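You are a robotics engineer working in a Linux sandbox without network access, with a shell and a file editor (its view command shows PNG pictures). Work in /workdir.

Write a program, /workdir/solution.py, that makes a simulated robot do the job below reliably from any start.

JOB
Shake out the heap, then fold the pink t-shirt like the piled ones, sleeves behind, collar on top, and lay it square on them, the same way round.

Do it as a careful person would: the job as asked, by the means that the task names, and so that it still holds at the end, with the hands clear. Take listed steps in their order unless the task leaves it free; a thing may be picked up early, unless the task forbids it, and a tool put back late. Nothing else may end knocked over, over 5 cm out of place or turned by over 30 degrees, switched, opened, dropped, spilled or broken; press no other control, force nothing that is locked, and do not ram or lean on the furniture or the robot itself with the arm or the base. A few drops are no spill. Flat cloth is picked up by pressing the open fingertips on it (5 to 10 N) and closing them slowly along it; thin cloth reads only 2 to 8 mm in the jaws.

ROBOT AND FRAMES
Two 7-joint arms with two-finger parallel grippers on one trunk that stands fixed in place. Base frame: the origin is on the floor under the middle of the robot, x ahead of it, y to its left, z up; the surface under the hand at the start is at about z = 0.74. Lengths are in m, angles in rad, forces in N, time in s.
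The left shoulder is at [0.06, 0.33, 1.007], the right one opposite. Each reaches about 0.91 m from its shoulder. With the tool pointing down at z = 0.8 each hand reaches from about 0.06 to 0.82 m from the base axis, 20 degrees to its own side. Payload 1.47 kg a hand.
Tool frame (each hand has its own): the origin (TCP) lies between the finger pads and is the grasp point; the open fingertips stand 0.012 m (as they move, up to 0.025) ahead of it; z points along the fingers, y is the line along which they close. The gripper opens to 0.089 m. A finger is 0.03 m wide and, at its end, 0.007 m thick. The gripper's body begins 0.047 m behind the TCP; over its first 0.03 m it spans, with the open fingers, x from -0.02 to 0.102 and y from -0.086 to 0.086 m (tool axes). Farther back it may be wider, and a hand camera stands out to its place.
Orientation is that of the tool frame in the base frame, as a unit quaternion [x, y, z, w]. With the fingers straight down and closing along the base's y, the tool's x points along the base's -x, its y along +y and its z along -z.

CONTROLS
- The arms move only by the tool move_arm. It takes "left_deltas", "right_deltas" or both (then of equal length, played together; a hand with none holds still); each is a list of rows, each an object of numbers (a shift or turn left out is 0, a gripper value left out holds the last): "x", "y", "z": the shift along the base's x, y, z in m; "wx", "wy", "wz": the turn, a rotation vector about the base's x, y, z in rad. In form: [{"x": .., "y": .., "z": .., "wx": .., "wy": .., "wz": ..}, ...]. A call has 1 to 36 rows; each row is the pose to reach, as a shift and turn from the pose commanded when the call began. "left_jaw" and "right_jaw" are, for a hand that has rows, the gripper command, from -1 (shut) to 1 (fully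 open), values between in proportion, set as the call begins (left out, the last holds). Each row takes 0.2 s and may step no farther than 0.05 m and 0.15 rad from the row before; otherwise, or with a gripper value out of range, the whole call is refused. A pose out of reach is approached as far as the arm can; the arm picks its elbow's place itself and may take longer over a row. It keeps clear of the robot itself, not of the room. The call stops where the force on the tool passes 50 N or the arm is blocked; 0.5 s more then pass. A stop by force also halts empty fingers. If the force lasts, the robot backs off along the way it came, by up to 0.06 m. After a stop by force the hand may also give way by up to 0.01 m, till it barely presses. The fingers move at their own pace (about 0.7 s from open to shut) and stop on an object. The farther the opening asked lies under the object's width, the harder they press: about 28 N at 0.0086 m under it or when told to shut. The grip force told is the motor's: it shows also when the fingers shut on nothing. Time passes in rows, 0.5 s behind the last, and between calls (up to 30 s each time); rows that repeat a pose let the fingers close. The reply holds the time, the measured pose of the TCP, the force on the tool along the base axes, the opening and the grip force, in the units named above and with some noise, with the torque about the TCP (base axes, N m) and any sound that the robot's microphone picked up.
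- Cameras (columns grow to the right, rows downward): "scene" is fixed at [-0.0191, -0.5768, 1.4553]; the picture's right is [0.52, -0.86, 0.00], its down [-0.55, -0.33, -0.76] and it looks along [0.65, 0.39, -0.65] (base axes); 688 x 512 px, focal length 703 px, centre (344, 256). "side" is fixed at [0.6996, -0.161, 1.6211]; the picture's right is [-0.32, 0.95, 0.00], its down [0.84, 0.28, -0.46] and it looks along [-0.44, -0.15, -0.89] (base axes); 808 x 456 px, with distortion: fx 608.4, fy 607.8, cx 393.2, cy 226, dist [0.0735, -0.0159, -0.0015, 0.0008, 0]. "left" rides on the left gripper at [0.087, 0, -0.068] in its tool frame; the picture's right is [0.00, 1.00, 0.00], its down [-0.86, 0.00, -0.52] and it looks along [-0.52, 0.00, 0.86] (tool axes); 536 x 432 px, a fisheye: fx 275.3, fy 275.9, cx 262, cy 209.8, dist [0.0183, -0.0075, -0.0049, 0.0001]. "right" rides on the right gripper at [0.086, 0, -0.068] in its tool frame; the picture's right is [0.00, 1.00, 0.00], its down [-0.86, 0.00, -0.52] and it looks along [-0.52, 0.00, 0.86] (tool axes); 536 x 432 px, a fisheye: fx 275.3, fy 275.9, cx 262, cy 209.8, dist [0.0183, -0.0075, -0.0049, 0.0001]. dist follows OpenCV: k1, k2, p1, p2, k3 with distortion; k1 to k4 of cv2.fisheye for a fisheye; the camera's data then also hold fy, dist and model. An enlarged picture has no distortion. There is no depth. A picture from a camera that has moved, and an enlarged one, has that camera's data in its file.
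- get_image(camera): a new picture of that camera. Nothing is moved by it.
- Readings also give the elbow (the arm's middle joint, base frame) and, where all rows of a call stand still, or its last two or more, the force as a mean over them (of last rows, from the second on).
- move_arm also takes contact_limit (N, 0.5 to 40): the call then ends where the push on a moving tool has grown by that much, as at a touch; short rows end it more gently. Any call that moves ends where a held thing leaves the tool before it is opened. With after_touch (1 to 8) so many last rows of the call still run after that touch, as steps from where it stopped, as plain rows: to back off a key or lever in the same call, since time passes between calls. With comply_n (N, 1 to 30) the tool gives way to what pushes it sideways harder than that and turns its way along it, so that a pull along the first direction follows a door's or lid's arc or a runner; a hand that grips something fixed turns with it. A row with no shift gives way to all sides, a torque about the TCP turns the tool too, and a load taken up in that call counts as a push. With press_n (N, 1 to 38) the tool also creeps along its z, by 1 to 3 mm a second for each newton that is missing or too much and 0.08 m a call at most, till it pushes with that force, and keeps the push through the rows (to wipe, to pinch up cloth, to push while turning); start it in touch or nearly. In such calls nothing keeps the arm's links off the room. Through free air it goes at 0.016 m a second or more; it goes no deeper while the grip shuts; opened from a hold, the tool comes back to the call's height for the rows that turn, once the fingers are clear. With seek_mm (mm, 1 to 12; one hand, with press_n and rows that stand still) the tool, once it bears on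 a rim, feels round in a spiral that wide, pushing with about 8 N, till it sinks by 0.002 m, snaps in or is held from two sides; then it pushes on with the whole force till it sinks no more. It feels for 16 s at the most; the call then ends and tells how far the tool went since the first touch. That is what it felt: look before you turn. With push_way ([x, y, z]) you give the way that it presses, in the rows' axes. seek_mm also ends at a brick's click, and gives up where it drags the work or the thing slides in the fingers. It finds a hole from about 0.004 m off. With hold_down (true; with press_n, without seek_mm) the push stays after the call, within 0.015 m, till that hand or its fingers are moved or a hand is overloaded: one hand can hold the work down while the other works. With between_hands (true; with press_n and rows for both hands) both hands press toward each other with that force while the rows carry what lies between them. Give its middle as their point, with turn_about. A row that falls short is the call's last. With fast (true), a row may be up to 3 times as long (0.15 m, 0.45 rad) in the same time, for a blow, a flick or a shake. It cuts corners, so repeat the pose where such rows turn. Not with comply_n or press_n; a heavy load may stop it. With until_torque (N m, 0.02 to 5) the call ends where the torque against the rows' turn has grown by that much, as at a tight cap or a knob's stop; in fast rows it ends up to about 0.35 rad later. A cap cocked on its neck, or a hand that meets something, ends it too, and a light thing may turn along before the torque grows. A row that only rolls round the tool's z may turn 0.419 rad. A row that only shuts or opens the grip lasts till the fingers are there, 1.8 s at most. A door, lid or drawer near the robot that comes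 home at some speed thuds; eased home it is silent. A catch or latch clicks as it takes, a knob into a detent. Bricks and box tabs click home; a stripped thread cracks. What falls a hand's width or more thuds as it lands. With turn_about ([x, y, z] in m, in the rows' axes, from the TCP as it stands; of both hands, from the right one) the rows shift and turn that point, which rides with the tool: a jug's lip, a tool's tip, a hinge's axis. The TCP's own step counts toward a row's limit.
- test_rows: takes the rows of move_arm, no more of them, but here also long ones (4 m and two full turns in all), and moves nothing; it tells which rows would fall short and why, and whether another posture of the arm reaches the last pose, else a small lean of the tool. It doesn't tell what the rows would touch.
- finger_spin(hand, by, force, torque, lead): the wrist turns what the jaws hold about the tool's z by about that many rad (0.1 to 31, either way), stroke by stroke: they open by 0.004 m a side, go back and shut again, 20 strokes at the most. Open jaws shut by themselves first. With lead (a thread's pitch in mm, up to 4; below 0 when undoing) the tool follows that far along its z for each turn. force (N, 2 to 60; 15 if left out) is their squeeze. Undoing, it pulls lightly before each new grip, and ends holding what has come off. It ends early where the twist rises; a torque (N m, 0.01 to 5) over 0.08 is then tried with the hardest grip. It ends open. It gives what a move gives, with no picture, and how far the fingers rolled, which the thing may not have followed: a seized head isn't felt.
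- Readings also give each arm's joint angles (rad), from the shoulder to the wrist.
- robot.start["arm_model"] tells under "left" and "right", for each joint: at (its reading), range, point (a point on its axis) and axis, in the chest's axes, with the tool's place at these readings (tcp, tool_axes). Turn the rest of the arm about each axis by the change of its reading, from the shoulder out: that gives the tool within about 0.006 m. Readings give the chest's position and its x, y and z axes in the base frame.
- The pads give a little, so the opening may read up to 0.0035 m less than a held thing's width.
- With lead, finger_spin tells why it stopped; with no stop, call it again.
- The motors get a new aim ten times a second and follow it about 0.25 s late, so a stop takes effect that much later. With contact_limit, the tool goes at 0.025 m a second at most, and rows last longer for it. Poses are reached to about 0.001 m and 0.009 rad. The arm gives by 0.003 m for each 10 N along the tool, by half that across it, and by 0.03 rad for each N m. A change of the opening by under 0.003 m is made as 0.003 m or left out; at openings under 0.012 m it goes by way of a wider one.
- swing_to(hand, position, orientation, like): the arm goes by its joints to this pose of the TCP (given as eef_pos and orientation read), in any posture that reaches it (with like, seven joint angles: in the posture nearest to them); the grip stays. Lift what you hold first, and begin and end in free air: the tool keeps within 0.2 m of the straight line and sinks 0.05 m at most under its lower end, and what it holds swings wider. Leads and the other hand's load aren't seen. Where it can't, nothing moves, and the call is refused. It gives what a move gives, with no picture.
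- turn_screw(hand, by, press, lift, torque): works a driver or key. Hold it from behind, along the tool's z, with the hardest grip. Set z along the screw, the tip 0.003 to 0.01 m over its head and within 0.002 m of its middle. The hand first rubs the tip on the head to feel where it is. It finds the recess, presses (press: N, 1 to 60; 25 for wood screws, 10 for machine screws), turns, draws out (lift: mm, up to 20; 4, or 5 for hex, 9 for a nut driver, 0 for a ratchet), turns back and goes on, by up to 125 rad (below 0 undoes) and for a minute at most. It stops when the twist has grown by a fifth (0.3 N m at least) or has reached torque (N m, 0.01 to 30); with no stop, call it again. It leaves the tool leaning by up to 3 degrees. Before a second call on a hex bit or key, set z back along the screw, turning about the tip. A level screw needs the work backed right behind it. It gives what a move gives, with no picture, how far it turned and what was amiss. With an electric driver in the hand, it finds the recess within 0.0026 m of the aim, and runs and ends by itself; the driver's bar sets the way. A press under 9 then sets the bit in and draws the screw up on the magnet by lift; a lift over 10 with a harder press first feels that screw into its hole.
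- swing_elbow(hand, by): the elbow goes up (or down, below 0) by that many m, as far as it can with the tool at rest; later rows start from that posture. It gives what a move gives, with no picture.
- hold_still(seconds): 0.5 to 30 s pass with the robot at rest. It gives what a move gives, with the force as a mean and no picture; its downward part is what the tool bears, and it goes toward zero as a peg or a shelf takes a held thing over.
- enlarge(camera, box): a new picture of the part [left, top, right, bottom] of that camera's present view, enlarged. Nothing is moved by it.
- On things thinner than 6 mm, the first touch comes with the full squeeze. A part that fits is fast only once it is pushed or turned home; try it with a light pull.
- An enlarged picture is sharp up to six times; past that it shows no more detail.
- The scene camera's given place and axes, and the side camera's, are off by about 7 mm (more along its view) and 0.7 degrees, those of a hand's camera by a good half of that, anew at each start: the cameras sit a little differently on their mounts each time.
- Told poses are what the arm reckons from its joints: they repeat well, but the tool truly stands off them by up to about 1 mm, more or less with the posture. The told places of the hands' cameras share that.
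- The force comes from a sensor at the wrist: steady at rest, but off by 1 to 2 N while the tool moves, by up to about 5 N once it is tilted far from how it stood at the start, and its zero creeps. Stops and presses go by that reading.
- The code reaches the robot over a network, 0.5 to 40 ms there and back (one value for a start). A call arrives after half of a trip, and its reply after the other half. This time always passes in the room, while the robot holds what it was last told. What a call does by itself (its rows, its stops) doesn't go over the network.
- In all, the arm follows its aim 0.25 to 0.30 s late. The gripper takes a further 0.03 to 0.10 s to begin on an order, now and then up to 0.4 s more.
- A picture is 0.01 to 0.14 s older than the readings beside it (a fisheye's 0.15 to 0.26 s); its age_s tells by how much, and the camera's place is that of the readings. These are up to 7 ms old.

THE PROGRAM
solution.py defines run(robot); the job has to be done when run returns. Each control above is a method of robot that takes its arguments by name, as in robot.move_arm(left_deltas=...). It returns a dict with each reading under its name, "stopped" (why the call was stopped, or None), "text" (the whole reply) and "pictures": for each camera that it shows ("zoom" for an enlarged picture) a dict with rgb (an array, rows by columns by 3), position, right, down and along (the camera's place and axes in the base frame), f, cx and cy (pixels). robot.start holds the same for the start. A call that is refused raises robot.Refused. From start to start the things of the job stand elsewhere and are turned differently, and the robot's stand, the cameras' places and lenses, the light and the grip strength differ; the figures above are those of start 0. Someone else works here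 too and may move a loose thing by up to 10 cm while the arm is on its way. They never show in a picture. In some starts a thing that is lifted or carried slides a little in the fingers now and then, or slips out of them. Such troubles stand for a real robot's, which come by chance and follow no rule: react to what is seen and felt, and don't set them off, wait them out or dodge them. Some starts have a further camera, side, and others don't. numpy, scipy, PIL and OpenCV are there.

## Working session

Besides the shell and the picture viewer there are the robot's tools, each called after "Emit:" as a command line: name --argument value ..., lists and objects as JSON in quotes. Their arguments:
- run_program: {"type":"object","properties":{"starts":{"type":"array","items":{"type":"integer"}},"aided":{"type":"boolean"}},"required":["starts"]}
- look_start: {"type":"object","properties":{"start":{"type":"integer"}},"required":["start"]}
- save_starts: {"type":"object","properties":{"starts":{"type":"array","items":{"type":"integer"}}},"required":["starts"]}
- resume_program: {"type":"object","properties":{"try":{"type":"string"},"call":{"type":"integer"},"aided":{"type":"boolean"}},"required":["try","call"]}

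Start 0 reads:
time: 0.0
left_eef_pos: [0.4619, -0.0271, 1.0506]
left_orientation: [0.0, 1.0, 0.0, 0.0]
left_force: [0.0, 0.0, 0.0]
left_wrist_torque: [0.0, 0.0, 0.0]
left_finger_gap: 0.0888
left_gripper_force: 0.0
left_joint angles: [0.55, 0.208, 0.202, 1.548, -0.042, 1.389, -2.386]
left_elbow: [0.1489, 0.263, 1.283]
right_eef_pos: [0.355, -0.515, 1.1054]
right_orientation: [0.0, 1.0, 0.0, 0.001]
right_force: [0.0, 0.0, 0.0]
right_wrist_torque: [0.0, 0.0, 0.0]
right_finger_gap: 0.0888
right_gripper_force: 0.0
right_joint angles: [-1.014, -0.464, 0.339, 2.058, 0.15, 1.524, 2.426]
right_elbow: [0.029, -0.247, 1.2909]
chest position: [0.0, 0.0, 1.0069]
chest axes: [[1.0, 0.0004, 0.0], [-0.0004, 1.0, 0.0], [0.0, 0.0, 1.0]]
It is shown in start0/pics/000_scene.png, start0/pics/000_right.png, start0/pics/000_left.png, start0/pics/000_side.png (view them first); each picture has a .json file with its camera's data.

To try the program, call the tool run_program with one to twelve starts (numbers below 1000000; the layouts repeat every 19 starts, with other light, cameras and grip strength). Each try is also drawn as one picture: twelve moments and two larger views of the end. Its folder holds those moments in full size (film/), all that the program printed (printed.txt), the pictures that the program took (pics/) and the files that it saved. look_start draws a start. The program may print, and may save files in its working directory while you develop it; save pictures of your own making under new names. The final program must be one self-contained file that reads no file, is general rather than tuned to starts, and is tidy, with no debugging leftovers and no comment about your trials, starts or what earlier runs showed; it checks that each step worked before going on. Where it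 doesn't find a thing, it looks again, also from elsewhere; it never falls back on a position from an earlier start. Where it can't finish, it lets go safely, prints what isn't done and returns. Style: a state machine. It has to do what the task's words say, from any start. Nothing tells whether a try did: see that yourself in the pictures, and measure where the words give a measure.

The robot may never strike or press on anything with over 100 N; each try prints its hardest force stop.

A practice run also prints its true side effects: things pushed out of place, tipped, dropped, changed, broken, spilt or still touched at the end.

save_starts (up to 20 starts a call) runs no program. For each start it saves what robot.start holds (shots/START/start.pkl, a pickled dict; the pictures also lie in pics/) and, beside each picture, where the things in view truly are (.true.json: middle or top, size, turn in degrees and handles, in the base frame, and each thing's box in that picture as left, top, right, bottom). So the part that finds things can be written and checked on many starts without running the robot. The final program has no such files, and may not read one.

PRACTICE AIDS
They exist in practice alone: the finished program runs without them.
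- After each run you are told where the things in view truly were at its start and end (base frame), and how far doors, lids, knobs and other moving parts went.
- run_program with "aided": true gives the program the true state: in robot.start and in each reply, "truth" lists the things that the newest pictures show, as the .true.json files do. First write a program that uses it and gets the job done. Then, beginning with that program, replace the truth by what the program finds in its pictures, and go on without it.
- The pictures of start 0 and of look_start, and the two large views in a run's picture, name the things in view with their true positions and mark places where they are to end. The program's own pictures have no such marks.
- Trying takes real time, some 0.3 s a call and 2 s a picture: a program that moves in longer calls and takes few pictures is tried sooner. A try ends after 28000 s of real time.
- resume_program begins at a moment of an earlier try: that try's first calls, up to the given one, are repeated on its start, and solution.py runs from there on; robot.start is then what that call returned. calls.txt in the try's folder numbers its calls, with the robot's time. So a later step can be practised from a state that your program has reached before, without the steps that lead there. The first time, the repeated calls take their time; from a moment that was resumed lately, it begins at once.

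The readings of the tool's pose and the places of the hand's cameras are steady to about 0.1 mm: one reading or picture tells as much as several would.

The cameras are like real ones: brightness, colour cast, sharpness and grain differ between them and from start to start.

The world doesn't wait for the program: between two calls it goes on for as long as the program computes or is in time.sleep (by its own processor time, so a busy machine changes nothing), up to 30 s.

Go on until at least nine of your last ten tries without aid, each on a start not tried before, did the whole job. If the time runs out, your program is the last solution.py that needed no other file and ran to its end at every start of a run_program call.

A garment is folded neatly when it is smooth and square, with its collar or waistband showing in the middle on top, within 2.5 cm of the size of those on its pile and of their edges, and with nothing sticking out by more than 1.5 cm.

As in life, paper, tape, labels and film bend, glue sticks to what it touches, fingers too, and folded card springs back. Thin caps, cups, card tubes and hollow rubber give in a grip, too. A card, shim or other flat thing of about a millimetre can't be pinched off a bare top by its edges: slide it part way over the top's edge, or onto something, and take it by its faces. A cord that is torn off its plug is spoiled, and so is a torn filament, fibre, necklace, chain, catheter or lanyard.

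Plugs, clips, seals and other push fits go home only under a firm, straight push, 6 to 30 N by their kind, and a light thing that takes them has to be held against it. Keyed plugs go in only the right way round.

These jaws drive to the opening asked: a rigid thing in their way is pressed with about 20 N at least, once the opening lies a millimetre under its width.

```bash
cd /workdir; ls -laR . | head -60; nproc; free -g; python3 -V; python3 -c "import numpy, scipy, cv2, PIL; print(numpy.__version__, scipy.__version__, cv2.__version__, PIL.__version__)"; pip list 2>/dev/null | head -80
```

```text
.:
total 16
drwxr-xr-x  4 agent agent 4096 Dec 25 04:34 .
drwxr-xr-x 22 root  root  4096 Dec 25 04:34 ..
drwxr-xr-x  2 agent agent 4096 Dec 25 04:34 pics
drwxr-xr-x  3 agent agent 4096 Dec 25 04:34 start0

./pics:
total 8
drwxr-xr-x 2 agent agent 4096 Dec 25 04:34 .
drwxr-xr-x 4 agent agent 4096 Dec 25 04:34 ..

./start0:
total 12
drwxr-xr-x 3 agent agent 4096 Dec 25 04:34 .
drwxr-xr-x 4 agent agent 4096 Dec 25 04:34 ..
drwxr-xr-x 2 agent agent 4096 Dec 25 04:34 pics

./start0/pics:
total 1608
drwxr-xr-x 2 agent agent   4096 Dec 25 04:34 .
drwxr-xr-x 3 agent agent   4096 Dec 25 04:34 ..
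-rw-r--r-- 1 agent agent    272 Jan  1  1970 000_left.json
-rw-r--r-- 1 agent agent 325278 Jan  1  1970 000_left.png
-rw-r--r-- 1 agent agent    273 Jan  1  1970 000_right.json
-rw-r--r-- 1 agent agent 285384 Jan  1  1970 000_right.png
-rw-r--r-- 1 agent agent    200 Jan  1  1970 000_scene.json
-rw-r--r-- 1 agent agent 520453 Jan  1  1970 000_scene.png
-rw-r--r-- 1 agent agent    274 Jan  1  1970 000_side.json
-rw-r--r-- 1 agent agent 480647 Jan  1  1970 000_side.png
2
               total        used        free      shared  buff/cache   available
Mem:               3           0           3           0           0           3
Swap:              0           0           0
Python 3.13.15
2.3.5 1.16.1 4.12.0 12.3.0
```

View /workdir/start0/pics/000_scene.png

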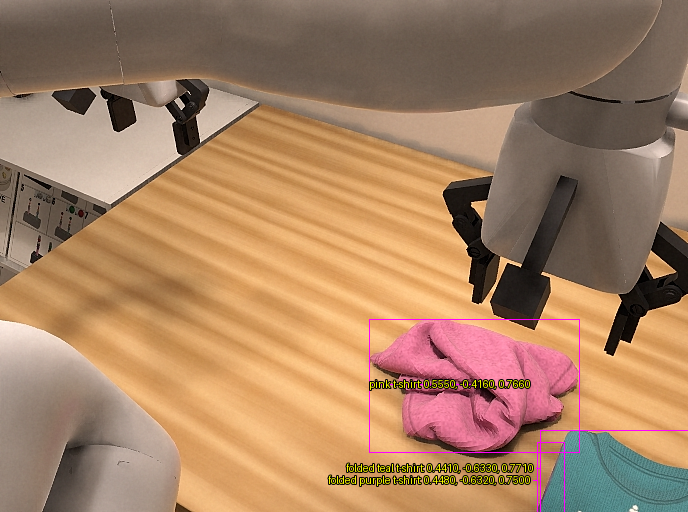

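View /workdir/start0/pics/000_side.png

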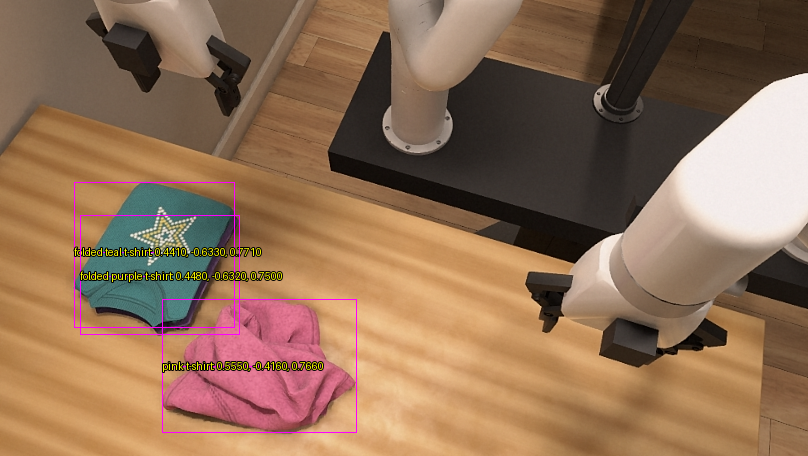

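View /workdir/start0/pics/000_left.png

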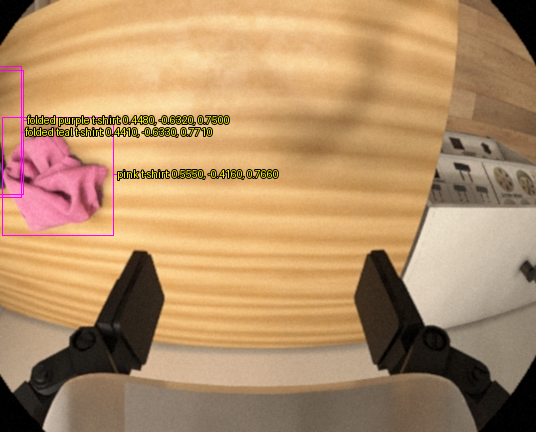

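View /workdir/start0/pics/000_right.png

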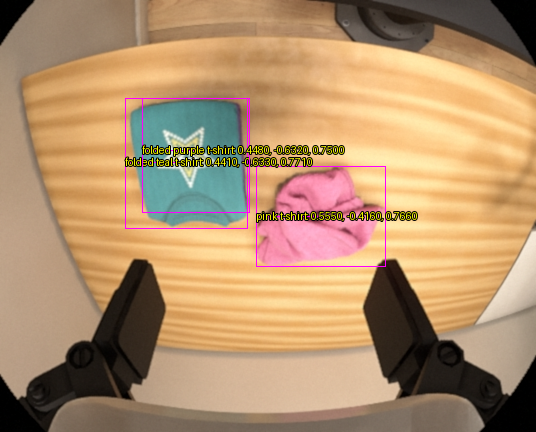

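Emit:
save_starts --starts '[0,1,2,3,4,5,6,7,8,9,10,11,12,13,14,15,16,17,18]'

```text
shots/0: start.pkl, pics/000_scene.true.json, pics/000_right.true.json, pics/000_left.true.json, pics/000_side.true.json
shots/1: start.pkl, pics/000_scene.true.json, pics/000_right.true.json, pics/000_left.true.json, pics/000_side.true.json
shots/2: start.pkl, pics/000_scene.true.json, pics/000_right.true.json, pics/000_left.true.json, pics/000_side.true.json
shots/3: start.pkl, pics/000_scene.true.json, pics/000_right.true.json, pics/000_left.true.json, pics/000_side.true.json
shots/4: start.pkl, pics/000_scene.true.json, pics/000_right.true.json, pics/000_left.true.json, pics/000_side.true.json
shots/5: start.pkl, pics/000_scene.true.json, pics/000_right.true.json, pics/000_left.true.json, pics/000_side.true.json
shots/6: start.pkl, pics/000_scene.true.json, pics/000_right.true.json, pics/000_left.true.json, pics/000_side.true.json
shots/7: start.pkl, pics/000_scene.true.json, pics/000_right.true.json, pics/000_left.true.json, pics/000_side.true.json
shots/8: start.pkl, pics/000_scene.true.json, pics/000_right.true.json, pics/000_left.true.json, pics/000_side.true.json
shots/9: start.pkl, pics/000_scene.true.json, pics/000_right.true.json, pics/000_left.true.json, pics/000_side.true.json
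shots/10: start.pkl, pics/000_scene.true.json, pics/000_right.true.json, pics/000_left.true.json, pics/000_side.true.json
shots/11: start.pkl, pics/000_scene.true.json, pics/000_right.true.json, pics/000_left.true.json, pics/000_side.true.json
shots/12: start.pkl, pics/000_scene.true.json, pics/000_right.true.json, pics/000_left.true.json, pics/000_side.true.json
shots/13: start.pkl, pics/000_scene.true.json, pics/000_right.true.json, pics/000_left.true.json, pics/000_side.true.json
shots/14: start.pkl, pics/000_scene.true.json, pics/000_right.true.json, pics/000_left.true.json, pics/000_side.true.json
shots/15: start.pkl, pics/000_scene.true.json, pics/000_right.true.json, pics/000_left.true.json, pics/000_side.true.json
shots/16: start.pkl, pics/000_scene.true.json, pics/000_right.true.json, pics/000_left.true.json, pics/000_side.true.json
shots/17: start.pkl, pics/000_scene.true.json, pics/000_right.true.json, pics/000_left.true.json, pics/000_side.true.json
shots/18: start.pkl, pics/000_scene.true.json, pics/000_right.true.json, pics/000_left.true.json, pics/000_side.true.json
```

```bash
cd /workdir; cat start0/pics/*.json; echo; ls -R shots | head -40
```

```text
{"position": [0.3749, -0.0276, 1.1181], "right": [-0.003, 1.0, -0.001], "down": [0.8567, 0.0031, 0.5157], "along": [0.5157, 0.0007, -0.8567], "f": 275.3, "cx": 262.0, "cy": 209.8, "fy": 275.9, "dist": [0.0183, -0.0075, -0.0049, 0.0001], "model": "fisheye", "age_s": 0.208}{"position": [0.2695, -0.5159, 1.174], "right": [-0.0026, 1.0, -0.002], "down": [0.8565, 0.0033, 0.5162], "along": [0.5162, -0.0003, -0.8565], "f": 275.3, "cx": 262.0, "cy": 209.8, "fy": 275.9, "dist": [0.0183, -0.0075, -0.0049, 0.0001], "model": "fisheye", "age_s": 0.216}{"position": [-0.0191, -0.5768, 1.4553], "right": [0.5161, -0.8565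, 0.0], "down": [-0.5538, -0.3337, -0.7629], "along": [0.6534, 0.3937, -0.6465], "f": 703.4, "cx": 344.0, "cy": 256.0, "age_s": 0.095}{"position": [0.6996, -0.161, 1.6211], "right": [-0.318, 0.9481, 0.0], "down": [0.8422, 0.2825, -0.4592], "along": [-0.4354, -0.146, -0.8883], "f": 608.4, "cx": 393.2, "cy": 226.0, "fy": 607.8, "dist": [0.0735, -0.0159, -0.0015, 0.0008, 0], "model": "radial", "age_s": 0.07}
shots:
0
1
10
11
12
13
14
15
16
17
18
2
3
4
5
6
7
8
9

shots/0:
pics
start.pkl

shots/0/pics:
000_left.json
000_left.png
000_left.true.json
000_right.json
000_right.png
000_right.true.json
000_scene.json
000_scene.png
000_scene.true.json
000_side.json
000_side.png
000_side.true.json

shots/1:
```

```bash
cd /workdir; cat shots/0/pics/000_right.true.json; echo; python3 -c "
import pickle, numpy as np
d=pickle.load(open('shots/0/start.pkl','rb'))
for k,v in d.items():
    if k=='pictures':
        for c,p in v.items(): print(c,{a:(b.shape if a=='rgb' else b) for a,b in p.items()})
    else: print(k,':',v)
"
python3 -c "
import pickle, json, glob
for s in range(19):
    d=pickle.load(open(f'shots/{s}/start.pkl','rb'))
    T={}
    for f in glob.glob(f'shots/{s}/pics/*.true.json'):
        j=json.load(open(f))
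        for t in (j if isinstance(j,list) else j.get('things',[])):
            T[t['name']]={k:v for k,v in t.items() if k not in('name','box')}
    print(s,d['left_eef_pos'],d['right_eef_pos'],d['chest position'], [ (c,p['position']) for c,p in d['pictures'].items() if c in('scene','side')])
    for k,v in T.items(): print('    ',k,v)
"
```

```text
{"time_s": 0.0, "things": [{"name": "pink t-shirt", "centre": [0.555, -0.416, 0.766], "corners": [[0.447, -0.371, 0.745], [0.485, -0.489, 0.771], [0.645, -0.516, 0.747], [0.599, -0.311, 0.748]], "top_z": 0.813, "own_corners": [[0.572, -0.425, 0.741], [0.543, -0.364, 0.741], [0.525, -0.326, 0.745], [0.614, -0.496, 0.741]], "lies_open": 0.23, "neck": [0.565, -0.302, 0.741], "box": [256, 166, 385, 266]}, {"name": "folded teal t-shirt", "centre": [0.441, -0.633, 0.771], "size": [0.189, 0.229, 0.021], "yaw": -89.0, "tilt": 0, "foot_top_z": [0.761, 0.782], "box": [125, 98, 247, 228]}, {"name": "folded purple t-shirt", "centre": [0.448, -0.632, 0.75], "size": [0.189, 0.229, 0.021], "yaw": -90.0, "tilt": 0, "foot_top_z": [0.738, 0.762], "box": [142, 98, 249, 212]}]}
stopped : None
text : time: 0.0
left_eef_pos: [0.4619, -0.0271, 1.0506]
left_orientation: [0.0, 1.0, 0.0, 0.0]
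left_force: [0.0, 0.0, 0.0]
left_wrist_torque: [0.0, 0.0, 0.0]
left_finger_gap: 0.0888
left_gripper_force: 0.0
left_joint angles: [0.55, 0.208, 0.202, 1.548, -0.042, 1.389, -2.386]
left_elbow: [0.1489, 0.263, 1.283]
right_eef_pos: [0.355, -0.515, 1.1054]
right_orientation: [0.0, 1.0, 0.0, 0.001]
right_force: [0.0, 0.0, 0.0]
right_wrist_torque: [0.0, 0.0, 0.0]
right_finger_gap: 0.0888
right_gripper_force: 0.0
right_joint angles: [-1.014, -0.464, 0.339, 2.058, 0.15, 1.524, 2.426]
right_elbow: [0.029, -0.247, 1.2909]
chest position: [0.0, 0.0, 1.0069]
chest axes: [[1.0, 0.0004, 0.0], [-0.0004, 1.0, 0.0], [0.0, 0.0, 1.0]]
time : 0.0
left_eef_pos : [0.4619, -0.0271, 1.0506]
left_orientation : [0.0, 1.0, 0.0, 0.0]
left_force : [0.0, 0.0, 0.0]
left_wrist_torque : [0.0, 0.0, 0.0]
left_finger_gap : 0.0888
left_gripper_force : 0.0
left_joint angles : [0.55, 0.208, 0.202, 1.548, -0.042, 1.389, -2.386]
left_elbow : [0.1489, 0.263, 1.283]
right_eef_pos : [0.355, -0.515, 1.1054]
right_orientation : [0.0, 1.0, 0.0, 0.001]
right_force : [0.0, 0.0, 0.0]
right_wrist_torque : [0.0, 0.0, 0.0]
right_finger_gap : 0.0888
right_gripper_force : 0.0
right_joint angles : [-1.014, -0.464, 0.339, 2.058, 0.15, 1.524, 2.426]
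right_elbow : [0.029, -0.247, 1.2909]
chest position : [0.0, 0.0, 1.0069]
chest axes : [[1.0, 0.0004, 0.0], [-0.0004, 1.0, 0.0], [0.0, 0.0, 1.0]]
scene {'position': array([-0.0191, -0.5768,  1.4553]), 'right': array([ 0.5161, -0.8565,  0.    ]), 'down': array([-0.5538, -0.3337, -0.7629]), 'along': array([ 0.6534,  0.3937, -0.6465]), 'f': 703.4, 'cx': 344.0, 'cy': 256.0, 'age_s': 0.095, 'rgb': (512, 688, 3)}
right {'position': array([ 0.2695, -0.5159,  1.174 ]), 'right': array([-0.0026,  1.    , -0.002 ]), 'down': array([0.8565, 0.0033, 0.5162]), 'along': array([ 5.162e-01, -3.000e-04, -8.565e-01]), 'f': 275.3, 'cx': 262.0, 'cy': 209.8, 'fy': 275.9, 'dist': array([ 0.0183, -0.0075, -0.0049,  0.0001]), 'model': 'fisheye', 'age_s': 0.216, 'rgb': (432, 536, 3)}
left {'position': array([ 0.3749, -0.0276,  1.1181]), 'right': array([-0.003,  1.   , -0.001]), 'down': array([0.8567, 0.0031, 0.5157]), 'along': array([ 5.157e-01,  7.000e-04, -8.567e-01]), 'f': 275.3, 'cx': 262.0, 'cy': 209.8, 'fy': 275.9, 'dist': array([ 0.0183, -0.0075, -0.0049,  0.0001]), 'model': 'fisheye', 'age_s': 0.208, 'rgb': (432, 536, 3)}
side {'position': array([ 0.6996, -0.161 ,  1.6211]), 'right': array([-0.318 ,  0.9481,  0.    ]), 'down': array([ 0.8422,  0.2825, -0.4592]), 'along': array([-0.4354, -0.146 , -0.8883]), 'f': 608.4, 'cx': 393.2, 'cy': 226.0, 'fy': 607.8, 'dist': array([ 0.0735, -0.0159, -0.0015,  0.0008,  0.    ]), 'model': 'radial', 'age_s': 0.07, 'rgb': (456, 808, 3)}
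arm_model : {'left': {'at': [0.54943, 0.20752, 0.20281, 1.54881, -0.04206, 1.38911, -2.38569], 'range': [[-3.05433, 3.05433], [-2.02458, 2.05949], [-3.05433, 3.05433], [-0.05236, 3.15905], [-3.05433, 3.05433], [-1.65806, 3.10669], [-3.05433, 3.05433]], 'point': [[0.06, 0.33, 0.0], [0.06, 0.33, 0.0], [0.1115, 0.2985, 0.2867], [0.1489, 0.2632, 0.2761], [0.4065, 0.025, 0.2905], [0.4065, 0.025, 0.2905], [0.4618, -0.0272, 0.1935]], 'axis': [[0.0, 0.0, -1.0], [0.5222, 0.8528, 0.0], [-0.1757, 0.1076, -0.9785], [0.6796, 0.7324, -0.0415], [-0.7159, 0.6745, 0.1803], [0.6857, 0.7279, -0.0001], [-0.0002, 0.0003, 1.0]], 'slides': [False, False, False, False, False, False, False], 'tcp': [0.4618, -0.0272, 0.0437], 'tool_axes': [[-1.0, -0.0002, -0.0002], [-0.0002, 1.0, -0.0003], [0.0002, -0.0003, -1.0]]}, 'right': {'at': [-1.01439, -0.46461, 0.33877, 2.05844, 0.14975, 1.52385, 2.42566], 'range': [[-3.05433, 3.05433], [-2.02458, 2.05949], [-3.05433, 3.05433], [-0.05236, 3.15905], [-3.05433, 3.05433], [-1.65806, 3.10669], [-3.05433, 3.05433]], 'point': [[0.06, -0.33, 0.0], [0.06, -0.33, 0.0], [-0.0093, -0.2185, 0.2619], [0.0289, -0.2469, 0.2841], [0.2972, -0.4651, 0.3451], [0.2972, -0.4651, 0.3451], [0.3546, -0.515, 0.2482]], 'axis': [[0.0, 0.0, 1.0], [0.8491, 0.5282, 0.0], [-0.2366, 0.3804, 0.894], [0.6439, 0.7504, -0.1489], [0.7536, -0.6557, -0.0456], [0.6564, 0.7544, 0.0001], [0.0011, -0.0008, -1.0]], 'slides': [False, False, False, False, False, False, False], 'tcp': [0.3548, -0.5152, 0.0984], 'tool_axes': [[-1.0, 0.0, -0.0011], [0.0, 1.0, -0.0008], [0.0011, -0.0008, -1.0]]}}
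0 [0.4619, -0.0271, 1.0506] [0.355, -0.515, 1.1054] [0.0, 0.0, 1.0069] [('scene', array([-0.0191, -0.5768,  1.4553])), ('side', array([ 0.6996, -0.161 ,  1.6211]))]
     pink t-shirt {'centre': [0.555, -0.416, 0.766], 'corners': [[0.447, -0.371, 0.745], [0.485, -0.489, 0.771], [0.645, -0.516, 0.747], [0.599, -0.311, 0.748]], 'top_z': 0.813, 'own_corners': [[0.572, -0.425, 0.741], [0.543, -0.364, 0.741], [0.525, -0.326, 0.745], [0.614, -0.496, 0.741]], 'lies_open': 0.23, 'neck': [0.565, -0.302, 0.741]}
     folded teal t-shirt {'centre': [0.441, -0.633, 0.771], 'size': [0.189, 0.229, 0.021], 'yaw': -89.0, 'tilt': 0, 'foot_top_z': [0.761, 0.782]}
     folded purple t-shirt {'centre': [0.448, -0.632, 0.75], 'size': [0.189, 0.229, 0.021], 'yaw': -90.0, 'tilt': 0, 'foot_top_z': [0.738, 0.762]}
1 [0.5063, -0.0018, 1.0308] [0.3304, -0.4618, 1.0145] [-0.0002, -0.0001, 1.0071] [('scene', array([ 0.7086, -0.6949,  1.4208])), ('side', array([ 0.2861, -0.1827,  1.6706]))]
     pink t-shirt {'centre': [0.473, -0.442, 0.766], 'corners': [[0.36, -0.411, 0.745], [0.414, -0.523, 0.771], [0.576, -0.528, 0.747], [0.502, -0.331, 0.748]], 'top_z': 0.813, 'own_corners': [[0.491, -0.448, 0.741], [0.454, -0.392, 0.741], [0.431, -0.357, 0.745], [0.542, -0.512, 0.741]], 'lies_open': 0.24, 'neck': [0.467, -0.327, 0.741]}
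     folded teal t-shirt {'centre': [0.402, -0.798, 0.771], 'size': [0.189, 0.229, 0.021], 'yaw': -121.0, 'tilt': 0, 'foot_top_z': [0.761, 0.782]}
     folded purple t-shirt {'centre': [0.406, -0.796, 0.75], 'size': [0.189, 0.229, 0.021], 'yaw': -122.0, 'tilt': 0, 'foot_top_z': [0.738, 0.762]}
2 [0.4, 0.2339, 1.0511] [0.38, -0.0948, 1.079] [0.0001, -0.0001, 1.007] [('scene', array([0.86  , 0.2914, 1.2889])), ('side', array([ 0.0906, -0.0357,  1.5532]))]
     pink t-shirt {'centre': [0.481, 0.069, 0.766], 'corners': [[0.366, 0.09, 0.745], [0.429, -0.017, 0.771], [0.591, -0.009, 0.747], [0.501, 0.182, 0.748]], 'top_z': 0.813, 'own_corners': [[0.5, 0.065, 0.741], [0.459, 0.117, 0.741], [0.432, 0.15, 0.745], [0.556, 0.005, 0.741]], 'lies_open': 0.24, 'neck': [0.466, 0.183, 0.741]}
     folded teal t-shirt {'centre': [0.349, -0.228, 0.771], 'size': [0.189, 0.229, 0.021], 'yaw': -81.0, 'tilt': 0, 'foot_top_z': [0.761, 0.782]}
     folded purple t-shirt {'centre': [0.357, -0.22, 0.75], 'size': [0.189, 0.229, 0.021], 'yaw': -82.0, 'tilt': 0, 'foot_top_z': [0.738, 0.762]}
3 [0.4541, -0.0888, 1.0021] [0.3986, -0.4629, 1.0807] [0.0002, -0.0001, 1.007] [('scene', array([ 0.7169, -0.4035,  1.4954])), ('side', array([ 0.1281, -0.1517,  1.5776]))]
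     pink t-shirt {'centre': [0.4, -0.232, 0.766], 'corners': [[0.289, -0.193, 0.745], [0.335, -0.309, 0.771], [0.496, -0.326, 0.747], [0.437, -0.124, 0.748]], 'top_z': 0.813, 'own_corners': [[0.417, -0.239, 0.741], [0.385, -0.181, 0.741], [0.364, -0.144, 0.745], [0.464, -0.308, 0.741]], 'lies_open': 0.24, 'neck': [0.403, -0.117, 0.741]}
     folded teal t-shirt {'centre': [0.343, -0.56, 0.771], 'size': [0.189, 0.229, 0.021], 'yaw': -80.0, 'tilt': 0, 'foot_top_z': [0.761, 0.782]}
     folded purple t-shirt {'centre': [0.351, -0.552, 0.75], 'size': [0.189, 0.229, 0.021], 'yaw': -81.0, 'tilt': 0, 'foot_top_z': [0.738, 0.762]}
4 [0.4334, 0.1619, 1.025] [0.3596, -0.155, 1.103] [-0.0, -0.0001, 1.0068] [('scene', array([0.8771, 0.4017, 1.3307])), ('side', array([ 0.6988, -0.1062,  1.5835]))]
     pink t-shirt {'centre': [0.593, -0.067, 0.766], 'corners': [[0.505, -0.114, 0.771], [0.648, -0.189, 0.747], [0.668, 0.021, 0.748], [0.505, 0.01, 0.745]], 'top_z': 0.813, 'own_corners': [[0.607, -0.08, 0.741], [0.598, -0.013, 0.741], [0.592, 0.028, 0.745], [0.625, -0.16, 0.741]], 'lies_open': 0.24, 'neck': [0.638, 0.039, 0.741]}
     folded teal t-shirt {'centre': [0.609, -0.306, 0.771], 'size': [0.189, 0.229, 0.021], 'yaw': -89.0, 'tilt': 0, 'foot_top_z': [0.761, 0.782]}
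5 [0.3652, 0.1407, 1.103] [0.4115, -0.2119, 1.0292] [0.0001, 0.0, 1.007] [('scene', array([ 0.7353, -0.2554,  1.469 ])), ('side', array([ 0.1558, -0.0442,  1.5892]))]
     pink t-shirt {'centre': [0.42, 0.003, 0.766], 'corners': [[0.327, -0.038, 0.763], [0.475, -0.121, 0.747], [0.495, 0.089, 0.748], [0.332, 0.08, 0.745]], 'top_z': 0.813, 'own_corners': [[0.434, -0.011, 0.741], [0.426, 0.056, 0.741], [0.42, 0.097, 0.745], [0.451, -0.091, 0.741]], 'lies_open': 0.24, 'neck': [0.466, 0.108, 0.741]}
     folded teal t-shirt {'centre': [0.457, -0.325, 0.771], 'size': [0.189, 0.229, 0.021], 'yaw': -99.0, 'tilt': 0, 'foot_top_z': [0.761, 0.782]}
     folded purple t-shirt {'centre': [0.463, -0.333, 0.75], 'size': [0.189, 0.229, 0.021], 'yaw': -100.0, 'tilt': 0, 'foot_top_z': [0.738, 0.762]}
6 [0.5054, 0.2872, 0.998] [0.4574, -0.0706, 1.0396] [-0.0, -0.0, 1.007] [('scene', array([0.8216, 0.0313, 1.4352])), ('side', array([0.1401, 0.143 , 1.5594]))]
     pink t-shirt {'centre': [0.524, 0.118, 0.766], 'corners': [[0.408, 0.105, 0.745], [0.499, 0.021, 0.771], [0.652, 0.076, 0.747], [0.51, 0.232, 0.748]], 'top_z': 0.813, 'own_corners': [[0.543, 0.12, 0.741], [0.488, 0.158, 0.741], [0.454, 0.182, 0.745], [0.615, 0.079, 0.741]], 'lies_open': 0.24, 'neck': [0.476, 0.223, 0.741]}
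     folded teal t-shirt {'centre': [0.437, -0.236, 0.771], 'size': [0.189, 0.229, 0.021], 'yaw': -96.0, 'tilt': 0, 'foot_top_z': [0.761, 0.782]}
     folded purple t-shirt {'centre': [0.444, -0.241, 0.75], 'size': [0.189, 0.229, 0.021], 'yaw': -97.0, 'tilt': 0, 'foot_top_z': [0.738, 0.762]}
7 [0.4288, 0.174, 1.0201] [0.448, -0.1174, 1.0096] [-0.0001, 0.0001, 1.0071] [('scene', array([0.8809, 0.2179, 1.39  ])), ('side', array([0.2331, 0.0043, 1.5798]))]
     pink t-shirt {'centre': [0.56, 0.079, 0.766], 'corners': [[0.457, 0.134, 0.745], [0.484, 0.013, 0.771], [0.641, -0.029, 0.747], [0.613, 0.18, 0.748]], 'top_z': 0.813, 'own_corners': [[0.576, 0.069, 0.741], [0.553, 0.132, 0.741], [0.538, 0.171, 0.745], [0.612, -0.005, 0.741]], 'lies_open': 0.24, 'neck': [0.58, 0.192, 0.741]}
     folded teal t-shirt {'centre': [0.46, -0.198, 0.771], 'size': [0.189, 0.229, 0.021], 'yaw': -94.0, 'tilt': 0, 'foot_top_z': [0.761, 0.782]}
     folded purple t-shirt {'centre': [0.466, -0.201, 0.75], 'size': [0.189, 0.229, 0.021], 'yaw': -95.0, 'tilt': 0, 'foot_top_z': [0.738, 0.762]}
8 [0.4471, 0.119, 1.0022] [0.406, -0.222, 1.0916] [-0.0001, -0.0001, 1.007] [('scene', array([ 1.0488, -0.1618,  1.3737])), ('side', array([ 0.2543, -0.111 ,  1.5817]))]
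     pink t-shirt {'centre': [0.637, -0.123, 0.766], 'corners': [[0.531, -0.073, 0.745], [0.565, -0.192, 0.771], [0.723, -0.226, 0.747], [0.685, -0.019, 0.748]], 'top_z': 0.813, 'own_corners': [[0.654, -0.132, 0.741], [0.628, -0.07, 0.741], [0.611, -0.031, 0.745], [0.693, -0.204, 0.741]], 'lies_open': 0.24, 'neck': [0.652, -0.009, 0.741]}
     folded teal t-shirt {'centre': [0.682, -0.345, 0.771], 'size': [0.189, 0.229, 0.021], 'yaw': -80.0, 'tilt': 0, 'foot_top_z': [0.761, 0.782]}
9 [0.3667, 0.1378, 1.0992] [0.3619, -0.1492, 1.0821] [-0.0001, -0.0001, 1.0071] [('scene', array([ 0.7705, -0.3913,  1.3438])), ('side', array([ 0.2169, -0.0262,  1.571 ]))]
     pink t-shirt {'centre': [0.512, 0.03, 0.766], 'corners': [[0.43, -0.029, 0.771], [0.583, -0.085, 0.747], [0.574, 0.126, 0.748], [0.414, 0.094, 0.745]], 'top_z': 0.813, 'own_corners': [[0.527, 0.019, 0.741], [0.51, 0.083, 0.741], [0.498, 0.124, 0.745], [0.556, -0.059, 0.741]], 'lies_open': 0.24, 'neck': [0.542, 0.141, 0.741]}
     folded teal t-shirt {'centre': [0.559, -0.263, 0.771], 'size': [0.189, 0.229, 0.021], 'yaw': -77.0, 'tilt': 0, 'foot_top_z': [0.761, 0.782]}
     folded purple t-shirt {'centre': [0.566, -0.255, 0.75], 'size': [0.189, 0.229, 0.021], 'yaw': -78.0, 'tilt': 0, 'foot_top_z': [0.738, 0.762]}
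10 [0.3894, -0.0454, 1.0511] [0.4413, -0.4645, 1.0408] [-0.0001, 0.0001, 1.0068] [('scene', array([ 0.9041, -0.1258,  1.4583])), ('side', array([ 0.2866, -0.2267,  1.6124]))]
     pink t-shirt {'centre': [0.584, -0.382, 0.766], 'corners': [[0.467, -0.37, 0.745], [0.539, -0.472, 0.771], [0.699, -0.451, 0.747], [0.594, -0.268, 0.748]], 'top_z': 0.813, 'own_corners': [[0.602, -0.385, 0.741], [0.557, -0.336, 0.741], [0.528, -0.305, 0.745], [0.663, -0.44, 0.741]], 'lies_open': 0.24, 'neck': [0.559, -0.27, 0.741]}
     folded teal t-shirt {'centre': [0.447, -0.705, 0.771], 'size': [0.189, 0.229, 0.021], 'yaw': -89.0, 'tilt': 0, 'foot_top_z': [0.761, 0.782]}
     folded purple t-shirt {'centre': [0.454, -0.704, 0.75], 'size': [0.189, 0.229, 0.021], 'yaw': -90.0, 'tilt': 0, 'foot_top_z': [0.738, 0.762]}
11 [0.4567, -0.0747, 1.0107] [0.4087, -0.5001, 1.0896] [-0.0001, 0.0, 1.0071] [('scene', array([0.7503, 0.0662, 1.4765])), ('side', array([ 0.601 , -0.6861,  1.9075]))]
     pink t-shirt {'centre': [0.573, -0.449, 0.766], 'corners': [[0.469, -0.395, 0.745], [0.498, -0.516, 0.771], [0.655, -0.555, 0.747], [0.625, -0.347, 0.748]], 'top_z': 0.813, 'own_corners': [[0.589, -0.458, 0.741], [0.565, -0.396, 0.741], [0.55, -0.357, 0.745], [0.625, -0.532, 0.741]], 'lies_open': 0.24, 'neck': [0.592, -0.335, 0.741]}
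     folded teal t-shirt {'centre': [0.559, -0.751, 0.771], 'size': [0.189, 0.229, 0.021], 'yaw': -67.0, 'tilt': 0, 'foot_top_z': [0.761, 0.782]}
     folded purple t-shirt {'centre': [0.565, -0.749, 0.75], 'size': [0.189, 0.229, 0.021], 'yaw': -68.0, 'tilt': 0, 'foot_top_z': [0.738, 0.762]}
12 [0.3894, -0.0402, 1.0628] [0.4276, -0.4773, 1.0442] [0.0, -0.0002, 1.0069] [('scene', array([ 0.8318, -0.6062,  1.4362])), ('side', array([ 0.2602, -0.2199,  1.6497]))]
     pink t-shirt {'centre': [0.554, -0.45, 0.766], 'corners': [[0.438, -0.463, 0.745], [0.529, -0.547, 0.771], [0.682, -0.493, 0.747], [0.54, -0.336, 0.748]], 'top_z': 0.813, 'own_corners': [[0.573, -0.449, 0.741], [0.519, -0.41, 0.741], [0.484, -0.386, 0.745], [0.644, -0.49, 0.741]], 'lies_open': 0.24, 'neck': [0.507, -0.345, 0.741]}
     folded teal t-shirt {'centre': [0.483, -0.7, 0.771], 'size': [0.189, 0.229, 0.021], 'yaw': -60.0, 'tilt': 0, 'foot_top_z': [0.761, 0.782]}
     folded purple t-shirt {'centre': [0.488, -0.7, 0.75], 'size': [0.189, 0.229, 0.021], 'yaw': -62.0, 'tilt': 0, 'foot_top_z': [0.738, 0.762]}
13 [0.4626, -0.0226, 1.0459] [0.3686, -0.3863, 1.1021] [-0.0001, 0.0001, 1.0071] [('scene', array([ 0.8695, -0.444 ,  1.44  ])), ('side', array([ 0.3602, -0.1516,  1.635 ]))]
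     pink t-shirt {'centre': [0.485, -0.392, 0.766], 'corners': [[0.372, -0.36, 0.745], [0.425, -0.472, 0.771], [0.587, -0.48, 0.747], [0.515, -0.281, 0.748]], 'top_z': 0.813, 'own_corners': [[0.503, -0.398, 0.741], [0.467, -0.341, 0.741], [0.444, -0.306, 0.745], [0.553, -0.463, 0.741]], 'lies_open': 0.24, 'neck': [0.481, -0.277, 0.741]}
     folded teal t-shirt {'centre': [0.459, -0.636, 0.771], 'size': [0.189, 0.229, 0.021], 'yaw': -85.0, 'tilt': 0, 'foot_top_z': [0.761, 0.782]}
     folded purple t-shirt {'centre': [0.468, -0.631, 0.75], 'size': [0.189, 0.229, 0.021], 'yaw': -86.0, 'tilt': 0, 'foot_top_z': [0.738, 0.762]}
14 [0.4172, 0.2009, 1.0558] [0.4411, -0.1411, 1.0125] [-0.0001, 0.0, 1.0069] [('scene', array([0.8302, 0.3417, 1.3424])), ('side', array([ 0.3524, -0.0049,  1.5927]))]
     pink t-shirt {'centre': [0.512, 0.051, 0.766], 'corners': [[0.406, 0.102, 0.745], [0.439, -0.018, 0.771], [0.597, -0.053, 0.747], [0.561, 0.155, 0.748]], 'top_z': 0.813, 'own_corners': [[0.529, 0.042, 0.741], [0.503, 0.104, 0.741], [0.486, 0.143, 0.745], [0.567, -0.031, 0.741]], 'lies_open': 0.24, 'neck': [0.527, 0.165, 0.741]}
     folded teal t-shirt {'centre': [0.473, -0.228, 0.771], 'size': [0.189, 0.229, 0.021], 'yaw': -110.0, 'tilt': 0, 'foot_top_z': [0.761, 0.782]}
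     folded purple t-shirt {'centre': [0.479, -0.228, 0.75], 'size': [0.189, 0.229, 0.021], 'yaw': -111.0, 'tilt': 0, 'foot_top_z': [0.738, 0.762]}
15 [0.4614, -0.0356, 1.0141] [0.3887, -0.4971, 1.0489] [0.0001, 0.0001, 1.007] [('scene', array([0.7954, 0.0455, 1.4375])), ('side', array([ 0.2494, -0.2785,  1.6176]))]
     pink t-shirt {'centre': [0.542, -0.385, 0.766], 'corners': [[0.433, -0.342, 0.745], [0.474, -0.459, 0.771], [0.635, -0.482, 0.747], [0.583, -0.278, 0.748]], 'top_z': 0.813, 'own_corners': [[0.559, -0.392, 0.741], [0.529, -0.333, 0.741], [0.51, -0.295, 0.745], [0.603, -0.462, 0.741]], 'lies_open': 0.24, 'neck': [0.549, -0.27, 0.741]}
     folded teal t-shirt {'centre': [0.548, -0.711, 0.771], 'size': [0.189, 0.229, 0.021], 'yaw': -69.0, 'tilt': 0, 'foot_top_z': [0.761, 0.782]}
     folded purple t-shirt {'centre': [0.554, -0.708, 0.75], 'size': [0.189, 0.229, 0.021], 'yaw': -70.0, 'tilt': 0, 'foot_top_z': [0.738, 0.762]}
16 [0.385, -0.071, 1.0916] [0.4316, -0.4785, 1.0346] [0.0002, -0.0001, 1.007] [('scene', array([ 0.9058, -0.6415,  1.3432])), ('side', array([ 0.2848, -0.0115,  1.6092]))]
     pink t-shirt {'centre': [0.537, -0.475, 0.766], 'corners': [[0.451, -0.527, 0.771], [0.599, -0.595, 0.747], [0.607, -0.384, 0.748], [0.445, -0.403, 0.745]], 'top_z': 0.813, 'own_corners': [[0.552, -0.488, 0.741], [0.54, -0.422, 0.741], [0.532, -0.381, 0.745], [0.574, -0.567, 0.741]], 'lies_open': 0.24, 'neck': [0.577, -0.367, 0.741]}
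     folded teal t-shirt {'centre': [0.5, -0.741, 0.771], 'size': [0.189, 0.229, 0.021], 'yaw': -98.0, 'tilt': 0, 'foot_top_z': [0.761, 0.782]}
     folded purple t-shirt {'centre': [0.507, -0.748, 0.75], 'size': [0.189, 0.229, 0.021], 'yaw': -99.0, 'tilt': 0, 'foot_top_z': [0.738, 0.762]}
17 [0.4556, -0.0801, 1.0327] [0.3842, -0.5064, 1.1049] [0.0001, 0.0001, 1.0069] [('scene', array([ 0.9145, -0.0447,  1.3819])), ('side', array([ 0.3455, -0.2318,  1.6469]))]
     pink t-shirt {'centre': [0.543, -0.332, 0.766], 'corners': [[0.436, -0.284, 0.745], [0.473, -0.403, 0.771], [0.632, -0.433, 0.747], [0.589, -0.227, 0.748]], 'top_z': 0.813, 'own_corners': [[0.56, -0.34, 0.741], [0.533, -0.279, 0.741], [0.515, -0.241, 0.745], [0.601, -0.412, 0.741]], 'lies_open': 0.24, 'neck': [0.556, -0.217, 0.741]}
     folded teal t-shirt {'centre': [0.499, -0.637, 0.771], 'size': [0.189, 0.229, 0.021], 'yaw': -101.0, 'tilt': 0, 'foot_top_z': [0.761, 0.782]}
     folded purple t-shirt {'centre': [0.505, -0.643, 0.75], 'size': [0.189, 0.229, 0.021], 'yaw': -102.0, 'tilt': 0, 'foot_top_z': [0.738, 0.762]}
18 [0.3703, 0.1261, 1.0746] [0.4223, -0.1904, 1.0452] [0.0001, -0.0001, 1.0068] [('scene', array([0.9135, 0.11  , 1.4297])), ('side', array([ 0.2855, -0.1648,  1.5732]))]
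     pink t-shirt {'centre': [0.608, 0.035, 0.766], 'corners': [[0.525, -0.022, 0.771], [0.676, -0.082, 0.747], [0.673, 0.129, 0.748], [0.512, 0.102, 0.745]], 'top_z': 0.813, 'own_corners': [[0.623, 0.023, 0.741], [0.608, 0.088, 0.741], [0.597, 0.129, 0.745], [0.649, -0.055, 0.741]], 'lies_open': 0.24, 'neck': [0.642, 0.145, 0.741]}
     folded teal t-shirt {'centre': [0.612, -0.348, 0.771], 'size': [0.189, 0.229, 0.021], 'yaw': -111.0, 'tilt': 0, 'foot_top_z': [0.761, 0.782]}
     folded purple t-shirt {'centre': [0.617, -0.347, 0.75], 'size': [0.189, 0.229, 0.021], 'yaw': -112.0, 'tilt': 0, 'foot_top_z': [0.738, 0.762]}
```

```bash
cd /workdir; mkdir -p v; python3 -c "
import pickle, numpy as np, cv2
for name,cams in (('hands',('left','right')),('fixed',('scene','side'))):
  for part,rng in enumerate((range(0,10),range(10,19))):
    tiles=[]
    for s in rng:
        d=pickle.load(open(f'shots/{s}/start.pkl','rb'))
        for c in cams:
            im=d['pictures'][c]['rgb'] if c in d['pictures'] else np.zeros((10,10,3),np.uint8)
            im=cv2.resize(np.ascontiguousarray(im),(400,310),interpolation=cv2.INTER_AREA)
            cv2.putText(im,f'{s} {c}',(5,20),0,0.7,(255,255,0),2)
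            tiles.append(im)
    while len(tiles)%4: tiles.append(tiles[0]*0)
    M=np.vstack([np.hstack(tiles[i:i+4]) for i in range(0,len(tiles),4)])
    cv2.imwrite(f'v/{name}{part}.jpg',M[:,:,::-1])
"
```

```text
(no output)
```

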